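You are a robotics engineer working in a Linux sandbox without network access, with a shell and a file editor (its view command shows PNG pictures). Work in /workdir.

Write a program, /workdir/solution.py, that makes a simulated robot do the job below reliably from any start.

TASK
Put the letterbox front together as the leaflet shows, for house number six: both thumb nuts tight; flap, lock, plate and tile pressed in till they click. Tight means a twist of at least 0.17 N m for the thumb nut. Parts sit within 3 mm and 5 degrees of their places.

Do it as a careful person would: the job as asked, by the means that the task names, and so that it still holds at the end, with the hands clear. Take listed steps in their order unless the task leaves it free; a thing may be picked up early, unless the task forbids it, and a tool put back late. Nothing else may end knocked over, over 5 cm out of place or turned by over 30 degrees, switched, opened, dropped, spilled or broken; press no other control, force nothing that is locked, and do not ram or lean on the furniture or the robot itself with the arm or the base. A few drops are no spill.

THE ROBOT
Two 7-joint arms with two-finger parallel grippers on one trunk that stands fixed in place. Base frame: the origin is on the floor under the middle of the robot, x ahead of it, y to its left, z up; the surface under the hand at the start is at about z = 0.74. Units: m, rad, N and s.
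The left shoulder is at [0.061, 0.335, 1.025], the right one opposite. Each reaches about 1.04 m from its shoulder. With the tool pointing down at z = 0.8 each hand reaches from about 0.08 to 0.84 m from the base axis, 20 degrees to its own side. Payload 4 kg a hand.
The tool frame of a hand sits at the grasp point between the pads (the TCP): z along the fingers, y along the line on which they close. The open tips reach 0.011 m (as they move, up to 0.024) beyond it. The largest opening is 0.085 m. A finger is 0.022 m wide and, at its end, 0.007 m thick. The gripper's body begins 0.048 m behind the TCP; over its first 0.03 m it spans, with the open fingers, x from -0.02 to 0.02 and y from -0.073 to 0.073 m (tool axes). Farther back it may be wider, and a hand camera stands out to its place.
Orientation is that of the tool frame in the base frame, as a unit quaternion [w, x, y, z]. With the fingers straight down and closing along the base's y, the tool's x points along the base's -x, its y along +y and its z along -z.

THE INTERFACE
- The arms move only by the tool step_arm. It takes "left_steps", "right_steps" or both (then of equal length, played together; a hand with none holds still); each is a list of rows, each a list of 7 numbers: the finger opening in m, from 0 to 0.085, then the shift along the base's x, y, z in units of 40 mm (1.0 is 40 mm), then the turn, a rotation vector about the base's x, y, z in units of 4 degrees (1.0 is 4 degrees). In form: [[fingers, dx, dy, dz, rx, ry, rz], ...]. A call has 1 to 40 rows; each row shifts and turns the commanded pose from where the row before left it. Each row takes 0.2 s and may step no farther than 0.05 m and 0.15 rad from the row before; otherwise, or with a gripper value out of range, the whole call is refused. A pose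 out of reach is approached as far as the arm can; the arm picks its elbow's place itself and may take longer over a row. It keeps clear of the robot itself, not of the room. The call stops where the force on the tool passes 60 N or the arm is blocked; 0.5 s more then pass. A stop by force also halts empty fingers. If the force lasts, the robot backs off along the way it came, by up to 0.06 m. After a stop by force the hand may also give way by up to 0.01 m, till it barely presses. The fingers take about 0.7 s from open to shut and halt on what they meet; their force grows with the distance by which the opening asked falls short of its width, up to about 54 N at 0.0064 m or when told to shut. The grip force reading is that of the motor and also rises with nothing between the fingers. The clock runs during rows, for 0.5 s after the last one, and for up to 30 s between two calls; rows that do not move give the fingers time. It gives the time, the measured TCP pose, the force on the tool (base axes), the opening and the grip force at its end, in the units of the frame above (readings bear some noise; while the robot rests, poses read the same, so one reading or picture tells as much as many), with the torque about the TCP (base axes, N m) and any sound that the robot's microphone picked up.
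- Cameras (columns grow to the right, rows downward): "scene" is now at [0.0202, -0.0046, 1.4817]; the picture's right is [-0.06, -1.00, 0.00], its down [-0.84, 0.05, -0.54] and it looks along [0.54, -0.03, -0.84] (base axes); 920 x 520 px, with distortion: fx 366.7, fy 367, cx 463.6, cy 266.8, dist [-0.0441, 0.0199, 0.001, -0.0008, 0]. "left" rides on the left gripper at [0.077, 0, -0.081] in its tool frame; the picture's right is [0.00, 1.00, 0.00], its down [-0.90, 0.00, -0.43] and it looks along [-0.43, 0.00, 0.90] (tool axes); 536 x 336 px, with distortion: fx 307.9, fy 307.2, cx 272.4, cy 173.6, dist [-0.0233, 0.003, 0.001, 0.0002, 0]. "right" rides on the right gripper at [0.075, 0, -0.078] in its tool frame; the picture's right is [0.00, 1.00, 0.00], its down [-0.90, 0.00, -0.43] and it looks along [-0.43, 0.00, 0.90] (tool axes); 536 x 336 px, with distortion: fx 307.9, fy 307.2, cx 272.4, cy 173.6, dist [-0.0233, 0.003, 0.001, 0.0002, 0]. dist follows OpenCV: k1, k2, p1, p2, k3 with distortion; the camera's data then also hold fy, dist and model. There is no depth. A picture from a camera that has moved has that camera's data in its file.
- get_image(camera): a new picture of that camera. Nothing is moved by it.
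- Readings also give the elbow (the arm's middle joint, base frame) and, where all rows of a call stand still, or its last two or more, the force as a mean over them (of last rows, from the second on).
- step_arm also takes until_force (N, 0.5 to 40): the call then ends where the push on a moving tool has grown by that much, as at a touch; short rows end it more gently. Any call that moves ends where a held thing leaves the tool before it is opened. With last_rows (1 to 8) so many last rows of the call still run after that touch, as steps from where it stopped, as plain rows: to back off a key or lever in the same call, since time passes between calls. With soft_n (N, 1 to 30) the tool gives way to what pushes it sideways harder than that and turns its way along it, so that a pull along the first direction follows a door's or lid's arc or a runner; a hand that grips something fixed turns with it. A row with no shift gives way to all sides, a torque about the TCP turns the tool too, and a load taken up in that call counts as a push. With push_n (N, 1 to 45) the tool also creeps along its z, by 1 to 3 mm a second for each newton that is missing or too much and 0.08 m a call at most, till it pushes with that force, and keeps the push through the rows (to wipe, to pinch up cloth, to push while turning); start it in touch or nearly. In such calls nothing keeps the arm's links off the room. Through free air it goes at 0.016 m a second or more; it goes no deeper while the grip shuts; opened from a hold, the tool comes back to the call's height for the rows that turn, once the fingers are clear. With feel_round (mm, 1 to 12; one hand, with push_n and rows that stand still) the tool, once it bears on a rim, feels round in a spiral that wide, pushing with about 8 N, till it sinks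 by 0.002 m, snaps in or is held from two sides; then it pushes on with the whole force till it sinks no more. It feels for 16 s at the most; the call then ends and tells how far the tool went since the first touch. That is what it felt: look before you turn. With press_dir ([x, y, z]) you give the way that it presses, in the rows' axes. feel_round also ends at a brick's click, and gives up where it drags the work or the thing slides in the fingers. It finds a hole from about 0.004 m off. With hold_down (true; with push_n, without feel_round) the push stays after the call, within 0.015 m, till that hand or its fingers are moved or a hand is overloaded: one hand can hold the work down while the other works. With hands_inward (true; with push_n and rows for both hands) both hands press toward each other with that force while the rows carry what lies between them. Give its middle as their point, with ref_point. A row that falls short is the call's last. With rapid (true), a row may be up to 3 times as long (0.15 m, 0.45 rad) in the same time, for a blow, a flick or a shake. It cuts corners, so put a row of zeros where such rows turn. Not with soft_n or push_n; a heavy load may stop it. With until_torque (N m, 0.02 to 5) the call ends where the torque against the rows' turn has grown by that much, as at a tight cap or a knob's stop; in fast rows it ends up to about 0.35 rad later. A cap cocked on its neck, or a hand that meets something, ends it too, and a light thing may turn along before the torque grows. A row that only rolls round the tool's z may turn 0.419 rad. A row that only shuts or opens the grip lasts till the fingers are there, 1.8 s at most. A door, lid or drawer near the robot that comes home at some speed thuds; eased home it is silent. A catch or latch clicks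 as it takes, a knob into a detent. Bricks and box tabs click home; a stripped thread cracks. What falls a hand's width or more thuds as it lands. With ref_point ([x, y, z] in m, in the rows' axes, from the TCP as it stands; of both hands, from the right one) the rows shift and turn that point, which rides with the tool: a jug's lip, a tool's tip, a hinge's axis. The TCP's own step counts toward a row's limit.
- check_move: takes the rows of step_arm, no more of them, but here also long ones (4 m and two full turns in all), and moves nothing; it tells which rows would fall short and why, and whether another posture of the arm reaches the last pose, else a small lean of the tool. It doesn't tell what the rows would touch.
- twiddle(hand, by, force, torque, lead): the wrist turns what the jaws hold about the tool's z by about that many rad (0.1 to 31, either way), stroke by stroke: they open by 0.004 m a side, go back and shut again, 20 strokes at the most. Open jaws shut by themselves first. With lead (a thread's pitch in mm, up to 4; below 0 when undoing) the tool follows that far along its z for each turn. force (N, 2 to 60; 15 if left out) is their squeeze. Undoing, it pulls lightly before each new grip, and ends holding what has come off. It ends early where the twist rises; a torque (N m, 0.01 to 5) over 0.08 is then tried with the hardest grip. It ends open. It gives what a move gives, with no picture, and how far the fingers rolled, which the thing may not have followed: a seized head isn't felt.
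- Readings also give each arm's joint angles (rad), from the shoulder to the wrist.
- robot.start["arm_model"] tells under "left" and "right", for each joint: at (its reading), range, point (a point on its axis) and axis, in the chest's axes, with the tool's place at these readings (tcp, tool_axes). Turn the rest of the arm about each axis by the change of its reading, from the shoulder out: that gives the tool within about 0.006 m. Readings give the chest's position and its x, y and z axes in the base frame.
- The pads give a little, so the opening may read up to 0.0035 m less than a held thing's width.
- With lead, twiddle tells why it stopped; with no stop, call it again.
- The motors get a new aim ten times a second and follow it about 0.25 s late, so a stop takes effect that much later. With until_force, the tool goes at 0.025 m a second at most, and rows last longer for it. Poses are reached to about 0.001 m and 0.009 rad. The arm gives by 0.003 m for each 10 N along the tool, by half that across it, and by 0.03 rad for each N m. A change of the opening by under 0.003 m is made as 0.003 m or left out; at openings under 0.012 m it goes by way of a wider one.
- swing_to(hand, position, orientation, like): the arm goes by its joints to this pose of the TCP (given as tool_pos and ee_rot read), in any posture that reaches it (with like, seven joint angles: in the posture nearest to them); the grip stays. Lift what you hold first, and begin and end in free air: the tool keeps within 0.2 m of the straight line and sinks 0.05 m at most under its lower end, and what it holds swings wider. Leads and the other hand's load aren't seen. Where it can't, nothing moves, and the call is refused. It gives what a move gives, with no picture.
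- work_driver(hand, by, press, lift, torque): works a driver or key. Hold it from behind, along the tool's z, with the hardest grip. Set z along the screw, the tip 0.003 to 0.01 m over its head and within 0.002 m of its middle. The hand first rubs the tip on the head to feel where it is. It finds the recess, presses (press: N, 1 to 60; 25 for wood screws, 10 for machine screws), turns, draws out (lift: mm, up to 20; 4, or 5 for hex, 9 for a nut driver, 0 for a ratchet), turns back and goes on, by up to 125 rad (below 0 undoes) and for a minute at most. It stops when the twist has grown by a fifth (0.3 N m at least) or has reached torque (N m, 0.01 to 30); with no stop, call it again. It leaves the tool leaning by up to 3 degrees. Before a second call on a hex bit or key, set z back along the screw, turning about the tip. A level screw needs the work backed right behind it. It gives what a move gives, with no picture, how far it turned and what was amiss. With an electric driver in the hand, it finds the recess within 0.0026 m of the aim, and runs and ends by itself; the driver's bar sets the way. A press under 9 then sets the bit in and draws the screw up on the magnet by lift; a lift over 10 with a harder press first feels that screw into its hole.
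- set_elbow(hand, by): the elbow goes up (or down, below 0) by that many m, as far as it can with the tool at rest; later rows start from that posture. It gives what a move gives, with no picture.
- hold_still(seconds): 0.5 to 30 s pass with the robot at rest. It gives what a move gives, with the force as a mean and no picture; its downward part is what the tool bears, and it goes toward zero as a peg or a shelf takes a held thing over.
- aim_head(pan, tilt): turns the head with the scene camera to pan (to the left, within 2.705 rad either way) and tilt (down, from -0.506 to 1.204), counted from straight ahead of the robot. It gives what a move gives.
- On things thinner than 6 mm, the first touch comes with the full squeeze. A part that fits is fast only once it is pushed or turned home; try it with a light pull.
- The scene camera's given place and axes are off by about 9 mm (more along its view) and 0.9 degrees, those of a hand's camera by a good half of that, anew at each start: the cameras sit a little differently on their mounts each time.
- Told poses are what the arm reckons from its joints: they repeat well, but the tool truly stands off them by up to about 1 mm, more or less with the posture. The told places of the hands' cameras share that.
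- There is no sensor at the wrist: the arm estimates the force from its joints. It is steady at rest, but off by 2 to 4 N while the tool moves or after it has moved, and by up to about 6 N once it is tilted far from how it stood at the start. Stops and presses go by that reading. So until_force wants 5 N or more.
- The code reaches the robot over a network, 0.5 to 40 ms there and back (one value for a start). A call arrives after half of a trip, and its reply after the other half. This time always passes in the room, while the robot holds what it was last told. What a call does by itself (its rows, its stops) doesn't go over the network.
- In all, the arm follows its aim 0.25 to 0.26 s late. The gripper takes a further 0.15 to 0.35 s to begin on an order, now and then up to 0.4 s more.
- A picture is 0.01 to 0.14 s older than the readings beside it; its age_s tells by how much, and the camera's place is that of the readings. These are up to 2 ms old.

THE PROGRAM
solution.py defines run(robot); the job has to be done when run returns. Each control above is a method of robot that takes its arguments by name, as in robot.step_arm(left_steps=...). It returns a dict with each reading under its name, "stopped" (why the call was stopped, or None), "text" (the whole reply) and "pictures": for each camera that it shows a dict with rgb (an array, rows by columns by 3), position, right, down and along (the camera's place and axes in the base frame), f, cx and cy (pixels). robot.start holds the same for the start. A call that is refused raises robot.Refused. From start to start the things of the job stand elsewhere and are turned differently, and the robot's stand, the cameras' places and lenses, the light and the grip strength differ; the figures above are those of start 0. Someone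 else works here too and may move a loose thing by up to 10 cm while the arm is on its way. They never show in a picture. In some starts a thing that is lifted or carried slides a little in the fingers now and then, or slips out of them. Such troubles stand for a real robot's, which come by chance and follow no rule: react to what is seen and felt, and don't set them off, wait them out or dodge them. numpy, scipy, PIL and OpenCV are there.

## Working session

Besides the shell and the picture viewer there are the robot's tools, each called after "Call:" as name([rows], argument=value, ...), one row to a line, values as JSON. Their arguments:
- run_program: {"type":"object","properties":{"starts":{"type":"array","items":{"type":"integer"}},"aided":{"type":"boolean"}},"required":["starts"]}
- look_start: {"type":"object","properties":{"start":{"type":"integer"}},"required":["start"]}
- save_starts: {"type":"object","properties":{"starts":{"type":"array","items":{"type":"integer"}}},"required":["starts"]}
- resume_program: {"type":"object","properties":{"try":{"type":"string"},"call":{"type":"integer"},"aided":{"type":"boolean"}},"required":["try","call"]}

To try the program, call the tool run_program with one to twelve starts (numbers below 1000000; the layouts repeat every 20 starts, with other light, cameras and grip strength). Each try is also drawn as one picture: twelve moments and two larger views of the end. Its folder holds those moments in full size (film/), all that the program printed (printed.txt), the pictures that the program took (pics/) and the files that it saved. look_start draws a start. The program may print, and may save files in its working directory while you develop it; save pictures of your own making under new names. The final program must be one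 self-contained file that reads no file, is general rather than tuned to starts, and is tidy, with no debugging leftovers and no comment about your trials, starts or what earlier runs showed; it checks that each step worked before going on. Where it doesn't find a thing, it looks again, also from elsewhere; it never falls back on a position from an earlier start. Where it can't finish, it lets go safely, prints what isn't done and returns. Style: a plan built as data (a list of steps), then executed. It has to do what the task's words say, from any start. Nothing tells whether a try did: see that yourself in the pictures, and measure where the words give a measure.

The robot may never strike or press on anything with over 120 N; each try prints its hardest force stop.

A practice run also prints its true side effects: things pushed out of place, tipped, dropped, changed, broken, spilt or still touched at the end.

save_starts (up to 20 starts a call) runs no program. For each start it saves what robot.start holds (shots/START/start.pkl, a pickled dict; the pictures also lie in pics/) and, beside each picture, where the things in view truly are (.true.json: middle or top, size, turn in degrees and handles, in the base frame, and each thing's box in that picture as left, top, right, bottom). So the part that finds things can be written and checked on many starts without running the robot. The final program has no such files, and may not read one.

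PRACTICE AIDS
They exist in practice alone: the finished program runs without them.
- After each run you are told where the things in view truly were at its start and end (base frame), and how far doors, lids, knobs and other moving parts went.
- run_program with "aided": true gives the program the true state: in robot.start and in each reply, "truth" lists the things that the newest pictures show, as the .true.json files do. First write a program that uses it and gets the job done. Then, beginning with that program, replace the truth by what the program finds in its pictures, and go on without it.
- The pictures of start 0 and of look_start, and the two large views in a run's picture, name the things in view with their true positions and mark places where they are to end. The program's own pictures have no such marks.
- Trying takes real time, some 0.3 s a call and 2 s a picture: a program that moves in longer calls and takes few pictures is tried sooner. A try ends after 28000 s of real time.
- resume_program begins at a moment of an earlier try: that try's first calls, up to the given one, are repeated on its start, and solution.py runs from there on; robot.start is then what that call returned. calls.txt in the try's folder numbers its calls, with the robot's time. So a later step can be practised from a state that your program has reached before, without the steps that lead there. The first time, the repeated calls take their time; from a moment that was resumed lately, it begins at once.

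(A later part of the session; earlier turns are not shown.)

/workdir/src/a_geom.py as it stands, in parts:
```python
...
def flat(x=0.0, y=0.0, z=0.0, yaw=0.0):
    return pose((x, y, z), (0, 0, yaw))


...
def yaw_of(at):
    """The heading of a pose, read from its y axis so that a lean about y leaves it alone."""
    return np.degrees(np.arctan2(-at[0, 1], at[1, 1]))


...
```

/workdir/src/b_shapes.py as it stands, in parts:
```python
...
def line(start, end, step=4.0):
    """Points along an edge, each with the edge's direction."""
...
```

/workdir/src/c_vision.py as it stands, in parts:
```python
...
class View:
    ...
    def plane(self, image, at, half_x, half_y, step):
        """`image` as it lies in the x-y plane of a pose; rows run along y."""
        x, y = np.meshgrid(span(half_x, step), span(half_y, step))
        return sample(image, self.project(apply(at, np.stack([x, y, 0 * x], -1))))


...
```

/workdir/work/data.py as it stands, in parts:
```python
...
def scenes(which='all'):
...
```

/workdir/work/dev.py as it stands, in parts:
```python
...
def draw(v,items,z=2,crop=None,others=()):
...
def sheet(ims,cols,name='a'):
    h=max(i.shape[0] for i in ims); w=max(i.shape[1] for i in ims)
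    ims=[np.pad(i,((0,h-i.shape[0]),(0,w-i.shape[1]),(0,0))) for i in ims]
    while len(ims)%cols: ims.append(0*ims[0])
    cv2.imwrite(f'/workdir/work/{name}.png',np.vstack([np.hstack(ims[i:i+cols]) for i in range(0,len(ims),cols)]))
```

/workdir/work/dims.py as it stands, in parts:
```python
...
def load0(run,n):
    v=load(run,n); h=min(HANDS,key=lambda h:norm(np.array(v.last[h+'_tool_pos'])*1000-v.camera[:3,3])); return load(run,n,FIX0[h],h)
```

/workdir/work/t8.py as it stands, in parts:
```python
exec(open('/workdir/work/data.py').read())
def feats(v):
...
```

```bash
cd /workdir; cat src/c_vision.py src/e_arm.py
```

```text
# ---------------------------------------------------------------- pictures and fitting shapes to them

class View:
    """A picture with its camera. `fix` takes the camera's told pose to its true one."""

    def __init__(self, picture, fix=np.eye(4)):
        self.rgb = np.asarray(picture["rgb"], np.float32)
        self.tone = cv2.GaussianBlur(self.rgb * (110 / self.rgb.mean()), (0, 0), 0.6)
        self.told = np.eye(4)
        axes = np.array([picture["right"], picture["down"], picture["along"]]).T
        self.told[:3, :3] = Rotation.from_matrix(axes).as_matrix()
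        self.told[:3, 3] = np.array(picture["position"]) * 1000
        self.camera = self.told @ fix
        self.focus = np.array([picture["f"], picture.get("fy", picture["f"])])
        self.middle = np.array([picture["cx"], picture["cy"]])
        self.lens = np.array(picture.get("dist", np.zeros(5)), float)
        self.tool = None
        self.fingers = []

    def by_hue(self):
        """This view without light and shade, in which shiny things show their outline."""
        out = copy.copy(self)
        logs = np.log(cv2.GaussianBlur(self.rgb / self.rgb.mean((0, 1)), (0, 0), 0.7) + 0.1)
        out.tone = (200 * (logs - logs.mean(2, keepdims=True))).astype(np.float32)
        return out

    def pixels(self, local):
        """Where points, given in the camera's frame, show."""
        k1, k2, p1, p2, k3 = self.lens
        depth = np.maximum(local[..., 2], 1.0)
        x, y = np.clip(local[..., 0] / depth, -2, 2), np.clip(local[..., 1] / depth, -2, 2)
        square = x * x + y * y
        gain = 1 + square * (k1 + square * (k2 + square * k3))
        return np.stack([x * gain + 2 * p1 * x * y + p2 * (square + 2 * x * x),
                         y * gain + 2 * p2 * x * y + p1 * (square + 2 * y * y)], -1) * self.focus + self.middle

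    def project(self, points):
        return self.pixels(apply(inv(self.camera), points))

    def inside(self, pixels, margin=4):
        rows, columns = self.rgb.shape[:2]
        return ((pixels >= margin) & (pixels < np.array([columns, rows]) - margin)).all(-1)

    def plane(self, image, at, half_x, half_y, step):
        """`image` as it lies in the x-y plane of a pose; rows run along y."""
        x, y = np.meshgrid(span(half_x, step), span(half_y, step))
        return sample(image, self.project(apply(at, np.stack([x, y, 0 * x], -1))))


def sample(image, pixels, mode=cv2.INTER_LINEAR):
    pixels = pixels.astype(np.float32)
    return cv2.remap(image, pixels[..., 0], pixels[..., 1], mode)


def hidden(eye, points, shape, shrink):
    """Which points a shape hides from an eye, all in the shape's frame."""
    way = points - eye
    way = np.where(np.abs(way) < 1e-9, 1e-9, way)
    out = np.zeros(len(points), bool)
    for low, high in shape.boxes:
        one, two = (np.array(low) + shrink - eye) / way, (np.array(high) - shrink - eye) / way
        out |= np.maximum(np.minimum(one, two).max(1), 0) < np.minimum(np.maximum(one, two).min(1), 1)
    for x, y, across, low, high in shape.posts:
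        one, two = (low + shrink - eye[2]) / way[:, 2], (high - shrink - eye[2]) / way[:, 2]
        first, last = np.maximum(np.minimum(one, two), 0), np.minimum(np.maximum(one, two), 1)
        to_axis = np.array([x, y]) - eye[:2]
        nearest = np.clip(way[:, :2] @ to_axis / (way[:, :2] ** 2).sum(1), first, last)
        out |= (first < last) & (norm(way[:, :2] * nearest[:, None] - to_axis, axis=1) < across / 2 - shrink)
    return out


def in_picture(view, local, points):
    """The pixels of edge points and the edges' directions there; `local` is the shape's pose in the camera."""
    pixels = view.pixels(apply(local, points[:, :3]))
    return pixels, unit(view.pixels(apply(local, points[:, :3] + 0.2 * points[:, 3:])) - pixels)


def silhouette(view, local, bodies):
    """Edge points round the joint outline of convex bodies."""
    clouds = [view.pixels(apply(local, body)).astype(np.float32) for body in bodies]
    orders = [cv2.convexHull(cloud, returnPoints=False)[:, 0] for cloud in clouds]
    out = []
    for body, cloud, order in zip(bodies, clouds, orders):
        loop = np.r_[order, order[0]]
        length = np.r_[0, np.cumsum(norm(np.diff(cloud[loop], axis=0), axis=1))]
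        before, here, after = (
            np.stack([np.interp(np.linspace(0, length[-1], 48, endpoint=False) + offset, length[:-1], axis,
                                period=max(length[-1], 1e-6)) for axis in body[order].T], 1) for offset in (-1, 0, 1))
        rest = [other[hull] for other, hull in zip(clouds, orders) if other is not cloud]
        free = [all(cv2.pointPolygonTest(hull, tuple(pixel), True) < -1.5 for hull in rest)
                for pixel in view.pixels(apply(local, here))]
        out.append(np.hstack([here, unit(after - before)])[free])
    return np.vstack(out)


def outline(view, shape, at, others=()):
    """The edge points of a shape that a view shows clearly: not hidden, and not close beside another edge."""
    eye = apply(inv(at), view.camera[:3, 3])
    edges = list(shape.edges)
    if shape.bodies:
        edges.append(silhouette(view, inv(view.camera) @ at, shape.bodies))
    label = np.concatenate([np.full(len(edge), i) for i, edge in enumerate(edges + shape.faint)])
    points = np.vstack(edges + shape.faint)
    pixels, way = in_picture(view, inv(view.camera) @ at, points)
    seen = view.inside(pixels) & ~hidden(eye, points[:, :3], shape, 0.15)
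    for other, other_at in list(others) + view.fingers:
        into = inv(other_at) @ at
        seen &= ~hidden(apply(into, eye), apply(into, points[:, :3]), other, -1.0 if other.edges else 0.0)
    points, pixels, way, label = points[seen], pixels[seen], way[seen], label[seen]
    gap = pixels[None] - pixels[:, None]
    across = np.abs(gap[..., 0] * way[:, None, 1] - gap[..., 1] * way[:, None, 0])
    beside = ((across > 0.6) & (across < 3.0) & (norm(gap, axis=2) < 7) & (np.abs(way @ way.T) > 0.97)
              & (label[None] != label[:, None]))
    return points[(label < len(edges)) & ~beside.any(1)]


def find_edges(view, local, points, reach):
    """For each edge point the picture's edge within `reach` pixels: its place, its normal, whether there is one."""
    pixels, way = in_picture(view, local, points)
    normal = np.c_[-way[:, 1], way[:, 0]]
    steps = span(reach + 1.5, 0.5)
    across = pixels[:, None] + steps[None, :, None] * normal[:, None]
    profile = sum(sample(view.tone, across + k * way[:, None], cv2.INTER_CUBIC) for k in (-2, -1, 0, 1, 2)) / 5
    slope = norm(profile[:, 2:] - profile[:, :-2], axis=2)
    before, here, after = slope[:, :-2], slope[:, 1:-1], slope[:, 2:]
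    merit = here * ((here > before) & (here >= after)) * np.exp(-0.5 * (steps[2:-2] / reach) ** 2)
    best = np.arange(len(points)), merit.argmax(1)
    bend = np.minimum(before[best] - 2 * here[best] + after[best], -1e-6)
    offset = steps[2:-2][best[1]] + np.clip(0.25 * (before[best] - after[best]) / bend, -0.5, 0.5)
    return pixels + offset[:, None] * normal, normal, merit[best] > 4


def adjust(sights, poses, spread, reaches, start=None):
    """Fits unknowns, each 0 +- its spread, so that edge points fall on the pictures' edges.

    `sights` lists (view, points); `poses(unknowns)` gives each sight's pose in its camera.
    Returns the unknowns and, for each sight, the share of its points that fit.
    """
    spread = np.asarray(spread, float)
    values = np.zeros(len(spread)) if start is None else np.array(start, float)

    def misses(trial):
        return np.concatenate([((view.pixels(apply(local, points[:, :3])) - place) * normal).sum(1)
                               for (view, points), local, (place, normal, _) in zip(sights, poses(trial), found)])

    for reach in reaches:
        found = [find_edges(view, local, points, reach) for (view, points), local in zip(sights, poses(values))]
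        usable = np.concatenate([edge[2] for edge in found])
        miss = misses(values)
        slopes = np.stack([(misses(values + 0.01 * axis) - miss) / 0.01 for axis in np.eye(len(spread))], 1)
        step = np.zeros(len(spread))
        for _ in range(5):
            weight = usable / (1 + ((miss + slopes @ step) / (reach / 4)) ** 2) ** 2
            step = -np.linalg.solve(slopes.T * weight @ slopes + np.diag(spread ** -2.0),
                                    slopes.T @ (weight * miss) + values / spread ** 2)
        values = values + step
    fits = usable & (np.abs(misses(values)) < 0.9)
    return values, [share.mean() for share in np.split(fits, np.cumsum([len(p) for _, p in sights])[:-1])]


def search(view, points, at, grid, count):
    """The `count` likeliest, well separated poses among `at` shifted by grid[:3] and turned by grid[3]."""
    slope_x, slope_y = (cv2.Sobel(cv2.GaussianBlur(view.tone, (0, 0), 0.8), cv2.CV_32F, *order) / 8
                        for order in ((1, 0), (0, 1)))
    tensor = np.dstack([(slope_x ** 2).sum(2), 2 * (slope_x * slope_y).sum(2), (slope_y ** 2).sum(2)])
    points = points[::max(1, len(points) // 150)]
    shifts = np.array(list(itertools.product(*grid[:3])), float)
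    to_camera = inv(view.camera)
    trials, merits = [], []
    for yaw in grid[3]:
        turned = at.copy()
        turned[:3, :3] = flat(yaw=yaw)[:3, :3] @ at[:3, :3]
        way = in_picture(view, to_camera @ turned, points)[1]
        pixels = view.pixels(apply(to_camera @ turned, points[:, :3]) + (shifts @ to_camera[:3, :3].T)[:, None])
        weights = np.c_[way[:, 1] ** 2, -way[:, 0] * way[:, 1], way[:, 0] ** 2]
        strength = np.sqrt(np.maximum((sample(tensor, pixels) * weights).sum(2), 0))
        merits.append((strength / (strength + 6)).mean(1))
        trials += [(shift, turned) for shift in shifts]
    best = []
    for index in np.argsort(-np.concatenate(merits))[:400]:
        trial = pose(trials[index][0]) @ trials[index][1]
        if all(norm(apply(trial, points[:, :3]) - apply(other, points[:, :3]), axis=1).mean() > 3 for other in best):
            best.append(trial)
            if len(best) == count:
                break
    return best


def refine(view, shape, at, spread, others=(), reaches=(4, 3, 2, 2)):
    """A shape's pose near `at` and the share of its edges that fit; `spread` is per shift and turn, in its own axes."""
    points = outline(view, shape, at, others)
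    if len(points) < 10:
        return at, 0.0
    local = inv(view.camera) @ at
    values, (share,) = adjust([(view, points)], lambda v: [local @ pose(v[:3], v[3:])], spread, reaches)
    return at @ pose(values[:3], values[3:]), share


def locate(view, shape, at, spread, radius, turn=0.0, heights=(0,), others=()):
    """As refine, but for a shape that may lie `radius` and `turn` away from `at`."""
    points = outline(view, shape, at, others)
    if len(points) < 10:
        return at, 0.0
    step = max(1.0, 2.2 * norm(at[:3, 3] - view.camera[:3, 3]) / view.focus[0])
    lever = norm(points[:, :2], axis=1).mean()
    grid = [span(radius, step), span(radius, step), heights, span(turn, min(5.0, np.degrees(1.5 * step / lever)))]
    return max((refine(view, shape, trial, spread, others) for trial in search(view, points, at, grid, 4)),
               key=lambda result: result[1])


FREE = (4, 4, 4, 1, 1, 2)
LYING = (3, 3, 0.3, 0.05, 0.05, 3)


def calibrate(views, shape, seen_at):
    """The mounting error of a hand camera, from views of one shape that lies on the table."""
    sights = [(view, outline(view, shape, at)) for view, at in zip(views, seen_at)]
    locals_ = [inv(view.camera) @ at for view, at in zip(views, seen_at)]
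    rough = flat(*np.mean([at[:2, 3] for at in seen_at], 0), TABLE, yaw_of(seen_at[0]))
    spread = np.array([5, 5, 12, 0.7, 0.7, 0.7, 20, 20, 0.3, 5])

    def poses(values):
        return [inv(view.told @ pose(values[:3], values[3:6])) @ rough @ flat(*values[6:]) for view in views]

    def misses(values):
        return np.concatenate([(apply(one, points[::8, :3]) - apply(two, points[::8, :3])).ravel()
                               for one, two, (_, points) in zip(poses(values), locals_, sights)])

    values = np.zeros(10)
    for _ in range(3):
        miss = misses(values)
        slopes = np.stack([(misses(values + 0.01 * axis) - miss) / 0.01 for axis in np.eye(10)], 1)
        values -= np.linalg.solve(slopes.T @ slopes / 25 + np.diag(spread ** -2.0),
                                  slopes.T @ miss / 25 + values / spread ** 2)
    error = np.sqrt(3 * np.mean(misses(values) ** 2))
    return pose(values[:3], values[3:6]), rough @ flat(*values[6:]), error


# ---------------------------------------------------------------- the arms

class Failed(Exception):
    """A step did not work."""


class Link:
    """The robot, its newest readings and what it has heard."""

    def __init__(self, robot):
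        self.robot = robot
        self.readings = dict(robot.start)
        self.heard = ""

    def call(self, control, **arguments):
        try:
            reply = getattr(self.robot, control)(**arguments)
        except self.robot.Refused as refusal:
            raise Failed(f"{control} was refused: {refusal}") from None
        self.readings.update(reply)
        return reply

    def picture(self, camera):
        return self.call("get_image", camera=camera)["pictures"][camera]


class Arm:
    REACH = 735.0   # from the shoulder to the wrist
    HAND = 309.0    # from the wrist to the TCP

    def __init__(self, link, name):
        self.link, self.name = link, name
        self.side = 1 if name == "left" else -1
        self.shoulder = np.array([61.0, 335.0 * self.side, 1025.0])
        self.opening = min(self.width, 85.0)
        self.mount = inv(self.tool) @ View(link.robot.start["pictures"][name]).told
        self.fix = None

    def reading(self, what):
        return np.array(self.link.readings[f"{self.name}_{what}"], float)

    @property
    def tool(self):
        out = pose(self.reading("tool_pos") * 1000)
        out[:3, :3] = Rotation.from_quat(np.roll(self.reading("ee_rot"), -1)).as_matrix()
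        return out

    @property
    def width(self):
        return float(self.reading("width")) * 1000

    def look(self):
        view = View(self.link.picture(self.name), np.eye(4) if self.fix is None else self.fix)
        view.tool = view.told @ inv(self.mount)
        view.fingers = [(finger_shape(self.width), view.tool)]
        return view

    def bearing(self, at):
        return np.degrees(np.arctan2(*(at[:2, 3] - self.shoulder[:2])[::-1]))

    def winding(self, at):
        """How far the last joint is turned from its middle with the tool at a pose."""
        return wrap(yaw_of(at) - self.bearing(at) - 180)

    def stretch(self, at):
        return norm(apply(at, (0, 0, -self.HAND)) - self.shoulder)

    def route(self, goals, step=35.0, start=None):
        """Poses, a row apart, through the goals; the wrist turns the way that keeps it off its stops."""
        here = self.tool if start is None else start
        winding = self.winding(here)
        if start is None:
            joint = -self.side * np.degrees(self.reading("joint angles")[6])
            winding = joint + wrap(winding - joint)
        poses = [here]
        for goal in goals:
            spin = wrap(yaw_of(goal) - yaw_of(here))
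            wound = winding + spin - (self.bearing(goal) - self.bearing(here))
            if abs(wound) > (195 if abs(spin) < 45 else 180):
                spin, wound = spin + wrap(wound) - wound, wrap(wound)
            upright = flat(yaw=-yaw_of(here)) @ here
            lean = turn_of(flat(yaw=-yaw_of(goal)) @ goal @ inv(upright))
            shift = goal[:3, 3] - here[:3, 3]
            count = int(np.ceil(max(norm(shift) / step, np.hypot(spin, norm(lean)) / 7.5, 1e-6)))
            for part in np.arange(1, count + 1) / count:
                between = flat(yaw=yaw_of(here) + spin * part) @ pose(turn=lean * part) @ upright
                between[:3, 3] = here[:3, 3] + shift * part
                poses.append(between)
            here, winding = goal, wound
        return poses

    def row(self, shift=(0, 0, 0), turn=(0, 0, 0)):
        return [self.opening / 1000, *(float(v) / 40 for v in shift), *(float(v) / 4 for v in turn)]

    def rows(self, poses):
        return [self.row(two[:3, 3] - one[:3, 3], turn_of(two @ inv(one))) for one, two in zip(poses, poses[1:])]

    def play(self, rows, **options):
        for first in range(0, len(rows), 40):
            reply = self.link.call("step_arm", **{self.name + "_steps": rows[first:first + 40]}, **options)
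            if reply["stopped"]:
                break
        return reply

    def go(self, *goals, step=35.0, **options):
        return self.play(self.rows(self.route(goals, step)) + [self.row()], **options)

    def settle(self, goal, within=0.3, lever=100.0, tries=8):
        """Nudges the tool till no point up to `lever` from it is off by more than `within`."""
        for _ in range(tries):
            shift, turn = goal[:3, 3] - self.tool[:3, 3], turn_of(goal @ inv(self.tool))
            if norm(shift[:2]) < within and abs(np.radians(turn[2])) * lever < within and abs(shift[2]) < 0.7:
                return
            self.play([self.row(0.6 * shift, 0.6 * turn), self.row()])

    def grip(self, opening):
        self.opening = float(np.clip(opening, 0, 85))
        return self.play([self.row()])

    def swing(self, goal):
        """Goes to a pose by the joints, into the posture with the elbow up."""
        bearing, winding = np.radians(self.bearing(goal)), np.radians(self.winding(goal))
        like = [-self.side * bearing, 0.3, 0.0, 1.5, 0.0, 1.3, -self.side * winding]
        quaternion = np.roll(Rotation.from_matrix(goal[:3, :3]).as_quat(), 1)
        self.link.call("swing_to", hand=self.name, position=(goal[:3, 3] / 1000).tolist(),
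                       orientation=quaternion.tolist(), like=[float(v) for v in like])

    def park(self):
        self.swing(flat(330, 470 * self.side, 1030, -90 * self.side) @ DOWN)
```

```bash
cd /workdir; cat work/mk.sh work/dbg.py work/x_common.py work/dev.py work/data.py work/pv.py work/dims.py
```

```text
#!/bin/bash
cd /workdir; cat src/[a-x]_*.py work/dbg.py "$@" > solution.py; python3 -m py_compile solution.py


# ---- debug layer
import pickle, time
np.set_printoptions(suppress=True,precision=2,linewidth=220)
def show(at): return np.r_[at[:3,3],turn_of(inv(flat(yaw=yaw_of(at)))@at)[:2],yaw_of(at)].round(2)
def showt(at): return show(at@inv(DOWN))
_call=Link.call
KNOWN=('time_s','left_','right_','chest','head pan','left joints allow','right joints allow')
Link.n=0; Link.verbose=True
def _dbg_call(self,control,**a):
    r=_call(self,control,**a); Link.n+=1
    if control=='get_image':
        pickle.dump(dict(pic=r['pictures'][a['camera']],last={k:v for k,v in self.readings.items() if k not in('pictures','truth')},truth=r.get('truth'),hand=a['camera']),open(f'p{Link.n:03d}.pkl','wb'))
        print(f'  [{Link.n}] picture',a['camera'])
    elif control!='check_move':
        h=a.get('hand') or ('left' if 'left_steps' in a else 'right')
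        q=r[h+'_ee_rot']; T=pose(np.array(r[h+'_tool_pos'])*1000); T[:3,:3]=Rotation.from_quat(np.roll(q,-1)).as_matrix()
        extra=[l for l in r['text'].split('\n') if not l.startswith(KNOWN)]
        if Link.verbose or extra: print(f'  [{Link.n}] {r["time_s"]} {control} {h[0]}',{k:v for k,v in a.items() if not k.endswith('_steps') and k not in('hand','position','orientation','like')} or '',showt(T),'F',r[h+'_ft_force'],'w',round(r[h+'_width']*1000,1),extra or '')
    return r
Link.call=_dbg_call
def calib(arm,rough,name='frame'):
    views=[];ats=[]
    for k,w in enumerate((-100,0,100)):
        yaw=arm.bearing(rough)+180+w
        T=flat(*rough[:2,3],TABLE+190,yaw)@pose((-35,0,0))@DOWN
        arm.go(T); v=arm.look()
        at,s=locate(v,SHAPES['frame'],rough,FREE,24,4,span(24,6)); at,s=refine(v,SHAPES['frame'],at,FREE); print(show(at),s)
        views.append(v); ats.append(at)
    arm.fix,at,e=calibrate(views,SHAPES['frame'],ats); print('fix',arm.fix[:3,3],turn_of(arm.fix),show(at),e); pickle.dump(arm.fix,open(f'fix_{arm.name}.pkl','wb'))
    return at
def gpose(x,y,z,w,flip=0,tilt=0):
    return flat(x,y,z,flip)@pose(turn=(0,tilt,0))@pose((0,0,tip_reach(w)))@DOWN
HELD=(3,0.5,3,0.3,3,1)
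def pick(arm,name,rough,G,w,open_w):
    S=SHAPES[name]; arm.opening=open_w
    T=rough@G
    arm.go(raised(T,110)@pose((-10,0,0))); v=arm.look()
    at,s=locate(v,S,rough,LYING,8,0 if name=='nut' else 4); print('found',name,show(at),s)
    T=at@G
    arm.go(raised(T,25)); v=arm.look(); a2,s=refine(v,S,at,LYING); print('again',show(a2),s)
    arm.go(T,step=10); arm.grip(0); v=arm.look(); a2,s=refine(v,S,at,HELD); print('gripped',show(a2),s)
    inh=inv(arm.tool)@at
    arm.go(raised(T,90),step=20)
    return inv(G)
def inhand(arm,name,inh):
    v=arm.look(); a,s=locate(v,SHAPES[name],v.tool@inh,HELD,2); i2=inv(v.tool)@a; print('held',name,show(inv(inh)@i2),s)
    return v,i2
def resume(robot,start=0):
    s=pickle.load(open(f'/workdir/shots/{start}/start.pkl','rb')); now=dict(robot.start)
    class R: pass
    L=Link(robot); L.readings=dict(s); keep=robot.start
    fake=R(); fake.start=s; L.robot=fake
    l,r=Arm(L,'left'),Arm(L,'right'); L.robot=robot; L.readings.update(now)
    for a in(l,r): a.opening=min(85,a.width); a.fix=np.load(f'/workdir/work/fix0_{a.name}.npy')
    return L,l,r
def pick2(arm,name,rough,G,open_w,up=110,fw=40):
    S=SHAPES[name]; arm.opening=85
    T=rough@G
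    arm.go(raised(T,up)@pose((fw,0,0))); v=arm.look()
    at,s=locate(v,S,rough,LYING,8,0 if name=='nut' else 4); print('found',name,show(at),s)
    T=at@G; arm.opening=open_w
    arm.go(raised(T,22)); v=arm.look(); a2,s=refine(v,S,at,LYING); print('again',show(a2),s)
    arm.go(T,step=8); arm.grip(0); v=arm.look(); a2,s=refine(v,S,at,LYING); print('gripped',show(a2),s); a3,s=refine(v,S,at,FREE); print('  free',show(a3),s)
    inh=inv(v.tool)@a2
    arm.go(raised(T,100),step=20)
    return inh
def hover(arm,name,inh,base,B,seat,up):
    arm.go(raised(B@seat,up)@inv(inh)); v=arm.look()
    a,s=refine(v,SHAPES[name],v.tool@inh,(3,1,3,2,3,1)); print('held',name,show(inv(inh)@inv(v.tool)@a),s)
    B2,s=refine(v,SHAPES[base],B,LYING,[(SHAPES[name],a)]); print('base',show(B2),s)
    return B2,inv(v.tool)@a
import sys,pickle,glob,os
for f in sorted(glob.glob('/workdir/src/[a-x]_*.py')): exec(compile(open(f).read(),f,'exec'))
np.set_printoptions(suppress=True,precision=2,linewidth=200)
def show(at): return np.r_[at[:3,3],turn_of(inv(flat(yaw=yaw_of(at)))@at)[:2],yaw_of(at)].round(2)
def load(run,n,fix=np.eye(4),hand=None):
    d=pickle.load(open(glob.glob(f'/workdir/runs/{run}*/{n}.pkl')[0],'rb')); v=View(d['pic'],fix); v.last=d['last']; v.truth=d.get('truth')
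    hand=hand or d.get('hand')
    if hand in HANDS:
        q=v.last[hand+'_ee_rot']; T=np.eye(4); T[:3,:3]=Rotation.from_quat(q[1:]+q[:1]).as_matrix(); T[:3,3]=np.array(v.last[hand+'_tool_pos'])*1000
        v.tool=T; v.fingers=[(finger_shape(v.last[hand+'_width']*1000),T)]
    return v
def draw(v,items,z=2,crop=None,others=()):
    im=cv2.resize((255*(np.clip(v.tone[:,:,::-1]*0+v.rgb[:,:,::-1],0,255)/255.)**.7).astype(np.uint8),None,fx=z,fy=z,interpolation=cv2.INTER_CUBIC)
    for k,(s,at) in enumerate(items):
        s=SHAPES[s] if isinstance(s,str) else s
        P=outline(v,s,at,others)
        for p in v.project(apply(at,P[:,:3])): cv2.circle(im,tuple(int(k) for k in np.round((p+.5)*z-.5)),1,[(0,0,255),(0,255,0),(255,0,0),(0,255,255)][k%4],-1)
    if crop is not None:
        c,r=crop; u=np.round(v.project(np.array(c,float))*z).astype(int); R=int(r*z)
        im=np.pad(im,((R,R),(R,R),(0,0)))[max(u[1],0):max(u[1],0)+2*R,max(u[0],0):max(u[0],0)+2*R]
    return im
def sheet(ims,cols,name='a'):
    h=max(i.shape[0] for i in ims); w=max(i.shape[1] for i in ims)
    ims=[np.pad(i,((0,h-i.shape[0]),(0,w-i.shape[1]),(0,0))) for i in ims]
    while len(ims)%cols: ims.append(0*ims[0])
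    cv2.imwrite(f'/workdir/work/{name}.png',np.vstack([np.hstack(ims[i:i+cols]) for i in range(0,len(ims),cols)]))
exec(open('/workdir/work/dev.py').read())
import json
NAMES={'letterbox frame':'frame','letterbox hatch':'hatch','face panel':'panel','slot flap':'flap','thumb nut':'nut','lock barrel':'lock','mail plate':'plate','number tile':'tile','letterbox leaflet':'leaflet'}
def truth_of(t):
    out={}
    for x in t:
        if x['name'] in NAMES:
            n=NAMES[x['name']]; out.setdefault(n,[]).append(flat(x['centre'][0]*1000,x['centre'][1]*1000,752 if n=='panel' else 740,x['yaw']))
    return out
def scenes(which='all'):
    out=[]
    if which!='shots':
        for n in range(20,30):
            v=load(f'015_start{n}','p005'); out.append((n,v,truth_of(v.truth)))
    if which!='parked':
        for n in range(20):
            s=pickle.load(open(f'/workdir/shots/{n}/start.pkl','rb')); t=json.load(open(glob.glob(f'/workdir/shots/{n}/pics/*scene*.true.json')[0]))
            t=t if isinstance(t,list) else t.get('things',t)
            out.append((n,View(s['pictures']['scene']),truth_of(t)))
    return out
exec(open('/workdir/work/dev.py').read())
run=sys.argv[1]; z=float(sys.argv[2]); cols=int(sys.argv[3]); ims=[]
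for n in sys.argv[4:]:
    v=load(run,'p%03d'%int(n)); im=draw(v,[],z=z); cv2.putText(im,n,(5,20),0,.7,(0,0,255),2); ims.append(im)
sheet(ims,cols)
exec(open('/workdir/work/dev.py').read())
def fitdims(views,make,dims0,at,spread,per_view=(0.3,0.3,0.3,0.05,0.05,0.05),zs=0.01):
    """make(dims)->Shape ; fits dims, pose and small per-view errors"""
    nd=len(dims0); vals=np.zeros(nd+4+6*len(views))
    sp=np.r_[spread,3,3,zs,3,np.tile(per_view,len(views))]
    def allpts(d): return np.vstack(make(d).edges)
    for reach in (4,3,2,2,1.5,1.5):
        d=dims0+vals[:nd]; S=make(d); A=at@flat(*vals[nd:nd+4]); P=allpts(d)
        idx=[];found=[]
        def loc(v,k,vals): return inv(v.camera)@at@flat(*vals[nd:nd+4])@pose(vals[nd+4+6*k:nd+7+6*k],vals[nd+7+6*k:nd+10+6*k])
        for k,v in enumerate(views):
            o=outline(v,S,A); i=np.array([j for j in range(len(P)) if (np.abs(o-P[j]).sum(1)<1e-9).any()],int); idx.append(i)
            found.append(find_edges(v,loc(v,k,vals),P[i],reach))
        def miss(vals):
            P=allpts(dims0+vals[:nd])
            return np.concatenate([((v.pixels(apply(loc(v,k,vals),P[idx[k],:3]))-found[k][0])*found[k][1]).sum(1) for k,v in enumerate(views)])
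        us=np.concatenate([f[2] for f in found]); m=miss(vals)
        J=np.stack([(miss(vals+0.01*a)-m)/0.01 for a in np.eye(len(vals))],1); st=np.zeros(len(vals))
        for _ in range(6):
            w=us/(1+((m+J@st)/(reach/4))**2)**2
            H=J.T*w@J+np.diag(sp**-2.); st=-np.linalg.solve(H,J.T@(w*m)+vals/sp**2)
        vals=vals+st
    print('dims',dims0+vals[:nd],'+-',np.sqrt(np.diag(inv(H)))[:nd],'share',(us&(np.abs(miss(vals))<.7)).mean(),show(at@flat(*vals[nd:nd+4])))
    return dims0+vals[:nd],at@flat(*vals[nd:nd+4])
def frect(x,y,l,w,z,n=(60,10)):
    c=[(x+i*l/2,y+j*w/2,z) for i,j in((-1,-1),(1,-1),(1,1),(-1,1))]; out=[]
    for i in range(4):
        a,b=np.array(c[i-1]),np.array(c[i]); k=n[1] if i%2==0 else n[0]; t=np.linspace(.06,.94,k); out.append(np.hstack([a+t[:,None]*(b-a),np.tile(unit(b-a),(k,1))]))
    return out
FIX0={h:np.load(f'/workdir/work/fix0_{h}.npy') for h in HANDS}
def load0(run,n):
    v=load(run,n); h=min(HANDS,key=lambda h:norm(np.array(v.last[h+'_tool_pos'])*1000-v.camera[:3,3])); return load(run,n,FIX0[h],h)
```

```bash
cd /workdir; cat > work/t9.py <<'EOF'
exec(open('/workdir/work/data.py').read())
S=scenes('parked')
sheet([draw(v,[],z=1) for n,v,t in S[:6]],2)
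for n,v,t in scenes('shots'):
    print(n,{k:[tuple(np.round([a[0,3],a[1,3],yaw_of(a)]).astype(int)) for a in x] for k,x in t.items() if k!='leaflet' or 1}.__repr__().replace('np.int64','').replace('(','').replace(')','').replace("'",''))
EOF
python3 work/t9.py
```

```text
0 {frame: [534, -20, -93], hatch: [602, 293, -75], panel: [402, 253, -117], flap: [345, -45, -82], nut: [429, -189, -31, 421, -267, -100], lock: [316, -252, -99], plate: [722, -261, -40], tile: [504, -238, -43], leaflet: [804, 112, -93]}
1 {frame: [496, -36, 69], hatch: [639, 276, -76], panel: [441, 237, -80], flap: [704, -193, 95], nut: [409, -225, -65, 514, -267, -126], lock: [637, -223, 151], plate: [572, -341, -176], tile: [594, -284, -39]}
2 {frame: [441, -26, -91], hatch: [551, 270, -94], panel: [404, 232, -91], flap: [270, -30, -95], nut: [287, -189, 85, 287, -303, -60], lock: [414, -239, -44], plate: [606, -304, 25], tile: [573, -207, -154], leaflet: [784, 32, -95]}
3 {frame: [540, 29, 180], hatch: [577, 342, 62], panel: [372, 244, -90], flap: [344, -48, -83], nut: [434, -175, 110, 457, -246, -56], lock: [601, -170, -160], plate: [544, -180, -126], tile: [339, -232, 102], leaflet: [816, 40, -89]}
4 {frame: [477, 67, -90], hatch: [671, 408, 14], panel: [395, 349, -93], flap: [326, 7, -89], nut: [408, -111, -101, 536, -165, -6], lock: [359, -242, -135], plate: [635, -26, -147], tile: [538, -103, -15], leaflet: [814, 96, -93]}
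5 {frame: [441, 85, -89], hatch: [505, 366, -93], panel: [336, 366, -70], flap: [270, 61, -93], nut: [455, -103, -31, 416, -203, -102], lock: [503, -163, 20], plate: [552, -153, 73], tile: [615, -183, -168], leaflet: [699, 151, -95]}
6 {frame: [661, -31, 145], hatch: [905, 142, -118], panel: [741, 263, -122], flap: [501, 92, 41], nut: [435, -44, -165, 382, -129, -154], lock: [520, -131, -134], plate: [540, -257, -32], tile: [657, -297, 37]}
7 {frame: [408, -46, -91], hatch: [525, 207, 87], panel: [307, 212, -103], flap: [275, -65, 94], nut: [218, -147, -85, 235, -220, -81], lock: [465, -330, 130], plate: [601, -256, 161], tile: [427, -262, 5], leaflet: [727, 60, -92]}
8 {frame: [493, -52, -179], hatch: [539, 249, -91], panel: [341, 166, -67], flap: [285, -146, -81], nut: [471, -338, 4, 262, -293, -89], lock: [552, -245, -159], plate: [494, -228, 88], tile: [372, -251, -64], leaflet: [778, -20, -82]}
9 {frame: [407, 86, 91], hatch: [523, 395, -88], panel: [405, 340, -94], flap: [236, -81, -87], nut: [365, -83, -72, 308, -158, -85], lock: [339, -249, 56], plate: [394, -153, 102], tile: [521, -178, 67], leaflet: [732, -11, -93]}
10 {frame: [485, -31, -94], hatch: [589, 249, -68], panel: [439, 277, -91], flap: [323, -45, -94], nut: [499, -296, 3, 416, -299, -105], lock: [355, -280, -114], plate: [661, 18, -144], tile: [433, -243, 170], leaflet: [816, 53, -88]}
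11 {frame: [417, 102, -1], hatch: [485, 366, 78], panel: [327, 359, -79], flap: [235, 132, -86], nut: [350, -106, 70, 363, -182, -77], lock: [252, -184, -46], plate: [423, -55, 26], tile: [532, -159, -169], leaflet: [730, -4, -86]}
12 {frame: [534, 43, -174], hatch: [593, 333, -93], panel: [412, 352, -123], flap: [333, 98, 80], nut: [456, -133, -63, 454, -213, -100], lock: [647, -125, 180], plate: [568, -98, -175], tile: [605, -212, -131], leaflet: [832, 33, -89]}
13 {frame: [450, 42, -91], hatch: [489, 309, -99], panel: [282, 335, -84], flap: [289, 94, -106], nut: [287, -85, 94, 291, -180, -50], lock: [461, -152, 73], plate: [357, -209, 6], tile: [474, -209, -106], leaflet: [689, 162, -87]}
14 {frame: [517, -41, -88], hatch: [576, 281, -109], panel: [426, 252, -87], flap: [373, -71, -82], nut: [344, -254, -85, 414, -286, -82], lock: [463, -262, -57], plate: [646, -75, 87], tile: [722, -301, -103], leaflet: [789, -23, -90]}
15 {frame: [382, 27, -92], hatch: [469, 326, 83], panel: [333, 282, -96], flap: [235, 118, -101], nut: [266, -149, -114, 407, -277, -103], lock: [460, -153, 59], plate: [523, 2, -93], tile: [540, -304, -174], leaflet: [679, 46, -89]}
16 {frame: [542, 7, -177], hatch: [622, 263, 84], panel: [498, 288, -94], flap: [341, 48, 105], nut: [374, -138, -128, 461, -150, -126], lock: [352, -235, -85], plate: [564, -273, -160], tile: [603, -177, -95]}
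17 {frame: [396, -35, 71], hatch: [514, 254, 100], panel: [342, 256, -120], flap: [595, -33, 73], nut: [393, -219, 155, 347, -319, -86], lock: [541, -215, 14], plate: [336, -250, -63], tile: [447, -262, 168], leaflet: [778, 73, -89]}
18 {frame: [481, 52, -91], hatch: [558, 346, 79], panel: [363, 329, -107], flap: [336, 34, -97], nut: [457, -124, -69, 402, -164, -77], lock: [533, -121, -166], plate: [708, -46, -9], tile: [597, -165, 116]}
19 {frame: [395, 130, -87], hatch: [468, 428, -94], panel: [312, 385, -98], flap: [235, 93, -82], nut: [215, -49, -93, 390, -154, 57], lock: [217, -193, 135], plate: [535, -86, 156], tile: [443, -92, 44], leaflet: [728, 37, -98]}
```

View /workdir/work/a.png

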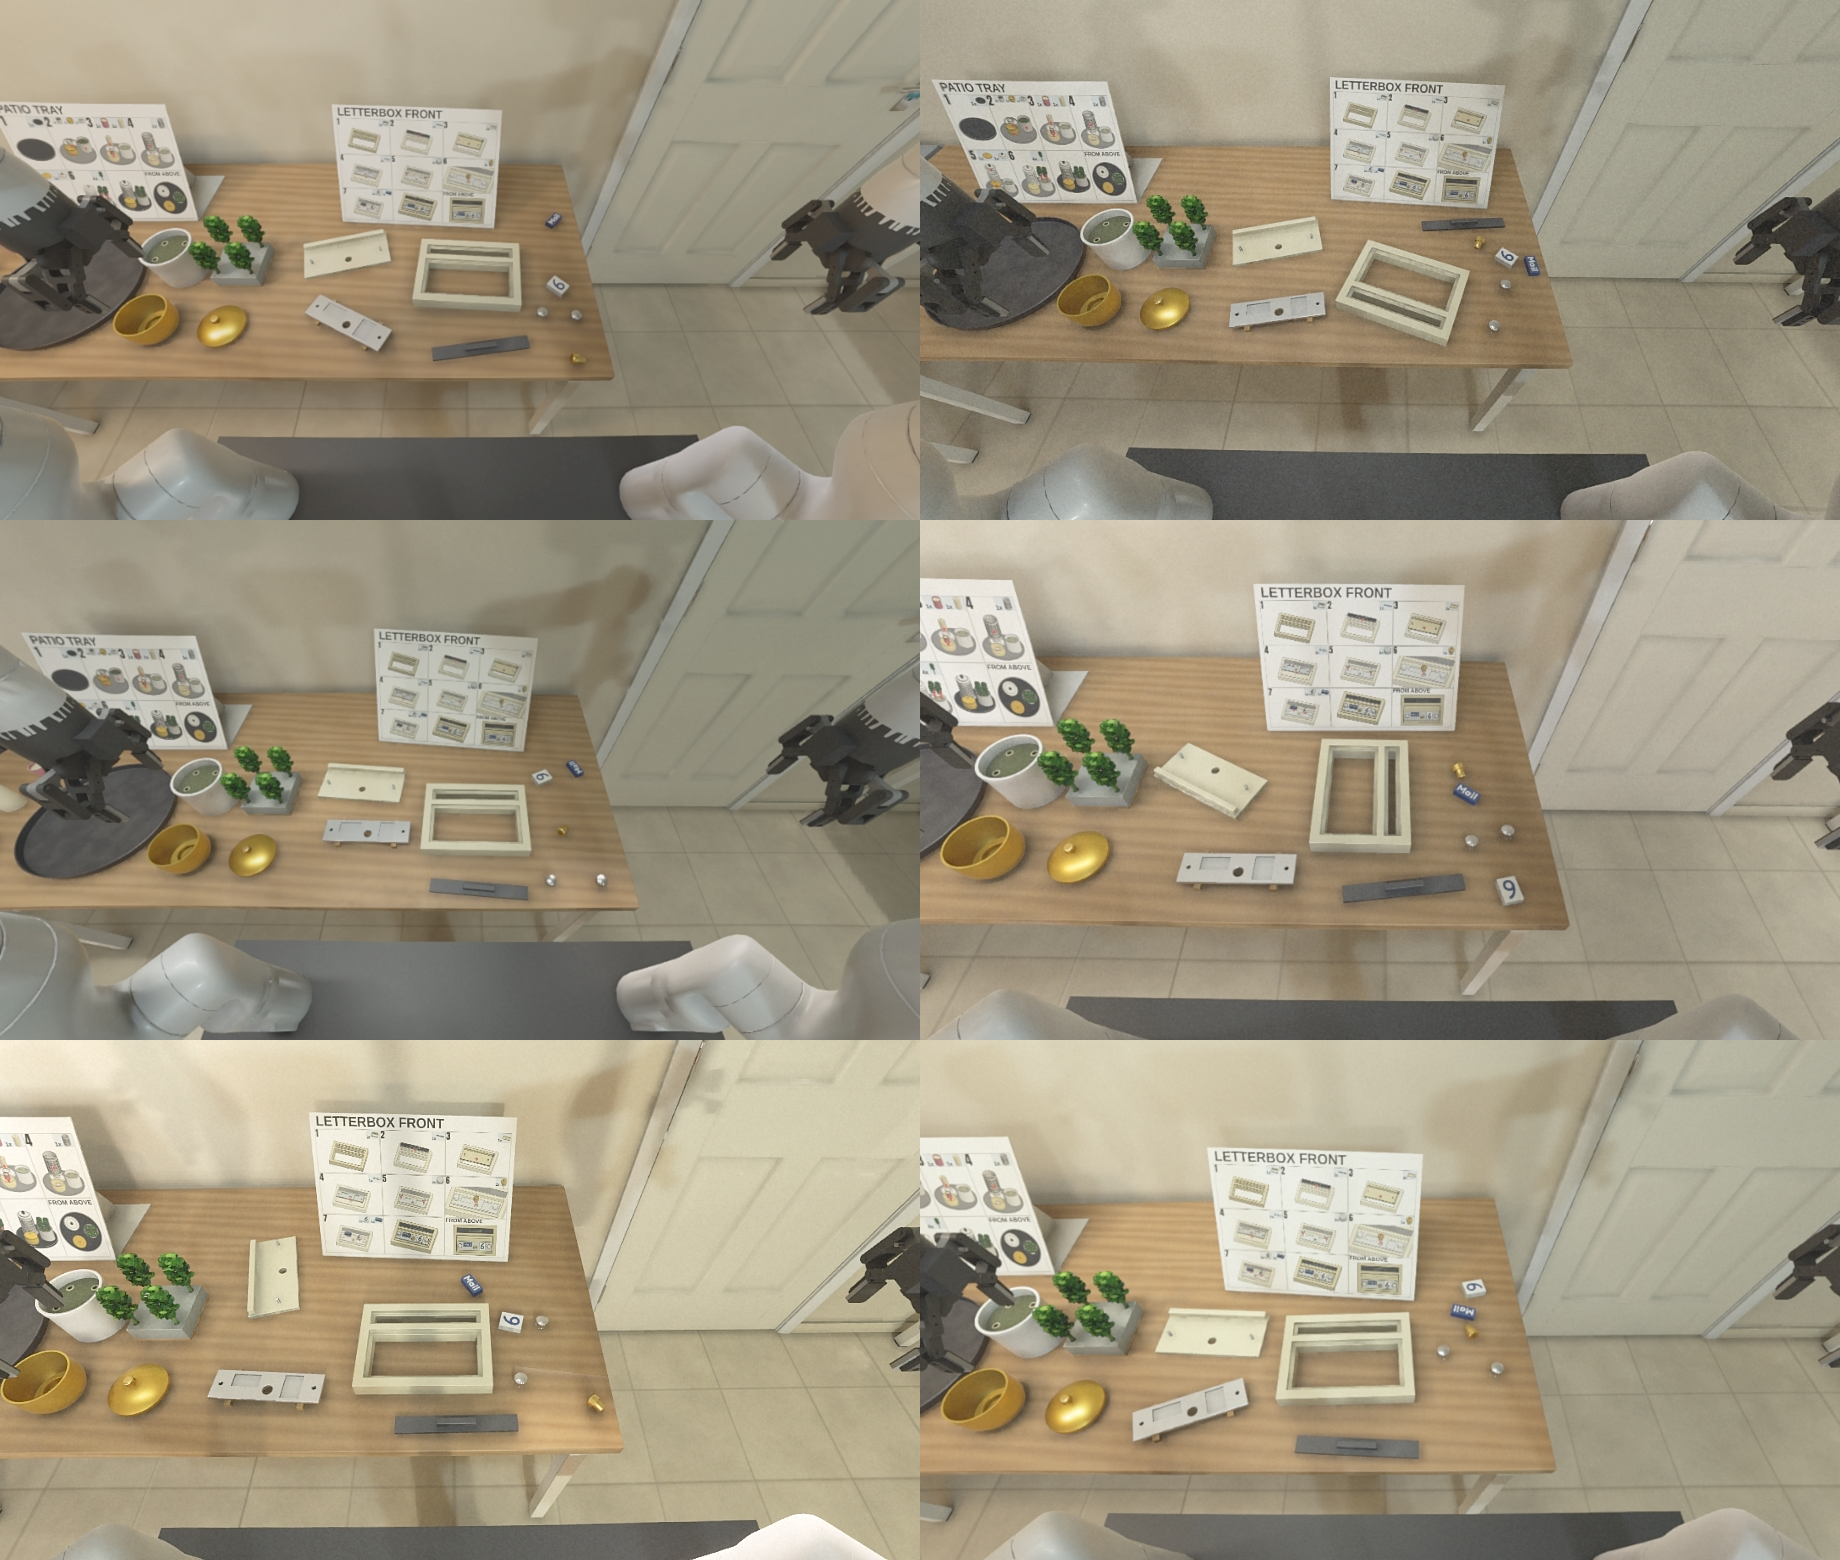

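```bash
cd /workdir; for r in 003 004 005 006 007 008 009 010 011 012 013 014; do echo $r $(ls runs/${r}_start0/*.pkl 2>/dev/null | xargs -n1 basename | tr '\n' ' '); done; grep -n "found\|again\|gripped\|picture\|held\|base" runs/013_start0/printed.txt | head -60; cat work/x3.py; cat work/t8.py
```

```text
003 flap_obl.pkl flap_top.pkl frame_obl.pkl frame_top.pkl hatch_obl.pkl hatch_top.pkl leaf_00.pkl leaf_01.pkl leaf_02.pkl leaf_10.pkl leaf_11.pkl leaf_12.pkl leaf_20.pkl leaf_21.pkl leaf_22.pkl leaf_all.pkl lock_obl.pkl lock_top.pkl nut_obl.pkl nut_top.pkl panel_obl.pkl panel_top.pkl plate_obl.pkl plate_top.pkl tile_obl.pkl tile_top.pkl
004 fing_0.pkl fing_12.pkl fing_25.pkl fing_40.pkl fing_55.pkl fing_70.pkl fing_85.pkl flap_0.pkl flap_1.pkl flap_2.pkl flap_3.pkl flap_4.pkl flap_5.pkl frame_0.pkl frame_1.pkl frame_2.pkl frame_3.pkl frame_4.pkl frame_5.pkl frame_6.pkl frame_7.pkl frame_8.pkl frame_9.pkl hatch_0.pkl hatch_1.pkl hatch_2.pkl hatch_3.pkl hatch_4.pkl hatch_5.pkl lock_0.pkl panel_0.pkl panel_1.pkl panel_2.pkl panel_3.pkl panel_4.pkl panel_5.pkl plate_0.pkl plate_1.pkl rframe_0.pkl rframe_1.pkl rframe_2.pkl rframe_3.pkl scene_a.pkl scene_b.pkl scene_c.pkl
005 fix_left.pkl p003.pkl p005.pkl p007.pkl p009.pkl p026.pkl p028.pkl p031.pkl p034.pkl p036.pkl p046.pkl p067.pkl p070.pkl
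006 p002.pkl p004.pkl p007.pkl p010.pkl p012.pkl p017.pkl p019.pkl p021.pkl p024.pkl p026.pkl p028.pkl p031.pkl p034.pkl p036.pkl p041.pkl p043.pkl p046.pkl
007 p002.pkl p005.pkl
008 p002.pkl p004.pkl p007.pkl p010.pkl p012.pkl p014.pkl p016.pkl p018.pkl p020.pkl
009 p005.pkl p010.pkl p015.pkl p020.pkl p025.pkl p028.pkl
010 p005.pkl p010.pkl p015.pkl p020.pkl p025.pkl p028.pkl
011 p024.pkl p028.pkl p032.pkl p036.pkl p040.pkl p044.pkl p048.pkl p052.pkl p056.pkl p060.pkl p064.pkl p068.pkl p072.pkl p076.pkl p080.pkl p084.pkl p088.pkl p091.pkl
012 p003.pkl p005.pkl p007.pkl p009.pkl p011.pkl
013 p003.pkl p005.pkl p009.pkl p011.pkl p013.pkl p015.pkl p017.pkl p020.pkl p022.pkl p026.pkl p034.pkl p036.pkl p038.pkl p041.pkl p044.pkl p046.pkl p049.pkl p051.pkl p053.pkl p061.pkl p063.pkl p065.pkl p068.pkl p071.pkl p073.pkl p075.pkl p077.pkl p079.pkl p085.pkl
014 p010.pkl
3:  [3] picture right
7:  [5] picture right
11:  [9] picture right
13:  [11] picture right
27:  [13] picture right
30:  [15] picture right
32:  [17] picture right
36:  [20] picture right
39:  [22] picture right
43:  [26] picture right
51:  [34] picture right
54:  [36] picture right
55:found tile [ 504.19 -237.8   740.     -0.     -0.    -42.92] 1.0
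57:  [38] picture right
58:again [ 504.32 -237.71  740.15    0.     -0.01  -42.83] 0.9649122807017544
61:  [41] picture right
62:gripped [ 504.39 -237.43  740.04   -0.     -0.01  -43.23] 0.68
66:  [44] picture right
67:held tile [ 1.38 -0.3  -1.46 -0.08 -0.75 -0.  ] 0.8181818181818182
68:base [499.3  -17.06 774.97   0.    -0.   -92.87] 0.7647058823529411
70:  [46] picture right
71:held tile [ 1.94  0.27 -2.11 -0.44 -1.86  0.03] 0.8068181818181818
72:base [499.17 -17.27 775.14   0.    -0.01 -93.02] 0.6774193548387096
76:  [49] picture right
78:  [51] picture right
80:  [53] picture right
88:  [61] picture right
91:  [63] picture right
92:found plate [ 721.78 -259.4   739.94   -0.      0.    -40.84] 0.7980769230769231
94:  [65] picture right
95:again [ 721.16 -259.48  739.77    0.     -0.    -40.04] 0.86
98:  [68] picture right
99:gripped [ 721.51 -258.43  739.88   -0.      0.    -41.06] 0.819672131147541
103:  [71] picture right
104:held plate [-0.45 -0.   -1.29  0.31  0.74  0.09] 1.0
105:base [500.3  -16.68 775.12  -0.    -0.   -93.04] 0.7054263565891473
107:  [73] picture right
108:held plate [-0.44 -0.04 -1.18  0.3  -0.24  0.09] 0.9180327868852459
109:base [500.46 -16.33 775.31   0.    -0.   -93.03] 0.7314814814814815
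112:  [75] picture right
114:  [77] picture right
116:  [79] picture right
122:  [85] picture right
def run(robot):
    L=Link(robot); l,r=Arm(L,'left'),Arm(L,'right')
    n=[int(np.ceil(max(1100-a.tool[2,3],1)/40)) for a in (l,r)]; k=max(n)
    L.call('step_arm',**{a.name+'_steps':[a.row((0,0,max(1100-a.tool[2,3],0)/k))]*k for a in (l,r)})
    for a in (l,r): a.swing(flat(300,480*a.side,1080,-90*a.side)@DOWN); print(a.reading('joint angles'))
    L.call('aim_head',pan=0,tilt=0.95)
    L.picture('scene')
exec(open('/workdir/work/data.py').read())
def feats(v):
    l=np.log(cv2.GaussianBlur(v.rgb,(0,0),.6)+8); f=np.dstack([l.mean(2),l[...,0]-l[...,1],l[...,1]-l[...,2]])
    p=v.plane(f,flat(500,50,740),280,380,8).reshape(-1,3); red=p[:,1]; w=np.median(p[(red>np.percentile(red,60))&(red<np.percentile(red,90))],0)
    return f-w,w
for n,v,t in scenes('parked'):
    f,w=feats(v); 
    F,s=locate(v,SHAPES['frame'],t['frame'][0],(5,5,1,.2,.2,3),45,3); d=F[:3,3]-t['frame'][0][:3,3]
    line_=f'{n} f{v.focus[0]:.0f} w{w} d{d[:2]} '
    for name,z,hx,hy,oy in (('frame',34,100,3,-82),('hatch',8,90,25,0),('panel',8,90,20,0),('flap',7,90,8,0),('tile',15,12,18,0),('plate',15,20,8,0),('nut',18,5,5,0),('lock',14,8,5,0)):
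        if name in t: p=v.plane(f,pose(d)@t[name][0]@flat(0,oy,z),hx,hy,2).reshape(-1,3); line_+=f'{name[:3]}{np.median(p,0)}'
    print(line_.replace('  ',' ').replace('0.','.'))
ims=[]
for n,v,t in scenes('parked')[:6]:
    f,w=feats(v); o=v.plane(f,flat(580,50,745,-90),600,420,2)[::-1]; ims.append(np.clip(128+o*np.array([120,400,300]),0,255).astype(np.uint8))
sheet(ims,3)
```

```bash
cd /workdir; cat > work/t9.py <<'EOF'
exec(open('/workdir/work/dims.py').read())
def top(v,at,hx,hy,s=.2): return np.clip(v.plane(v.rgb,at,hx,hy,s)[::-1,:,::-1],0,255).astype(np.uint8)
ims=[]
for n,at,hx,hy in (('p036',flat(504.2,-237.8,755,-42.9),32,32),('p038',flat(504.2,-237.8,755,-42.9),32,32),('p063',flat(721.5,-259.4,755,-40.5),32,32),('p065',flat(721.5,-259.4,755,-40.5),32,32)):
    im=top(load0('013',n),at,hx,hy).copy()
    for k in range(-30,31,10):
        c=160+k*5; cv2.line(im,(c,0),(c,8),(0,0,255)); cv2.line(im,(0,c),(8,c),(0,0,255))
    ims.append(im)
sheet(ims,4)
ims=[draw(load0('013','p%03d'%n),[],z=1) for n in (3,5,9,11,13,15,17,20,22,26,34,85)]
sheet(ims,3,'b')
EOF
python3 work/t9.py
```

```text
(no output)
```

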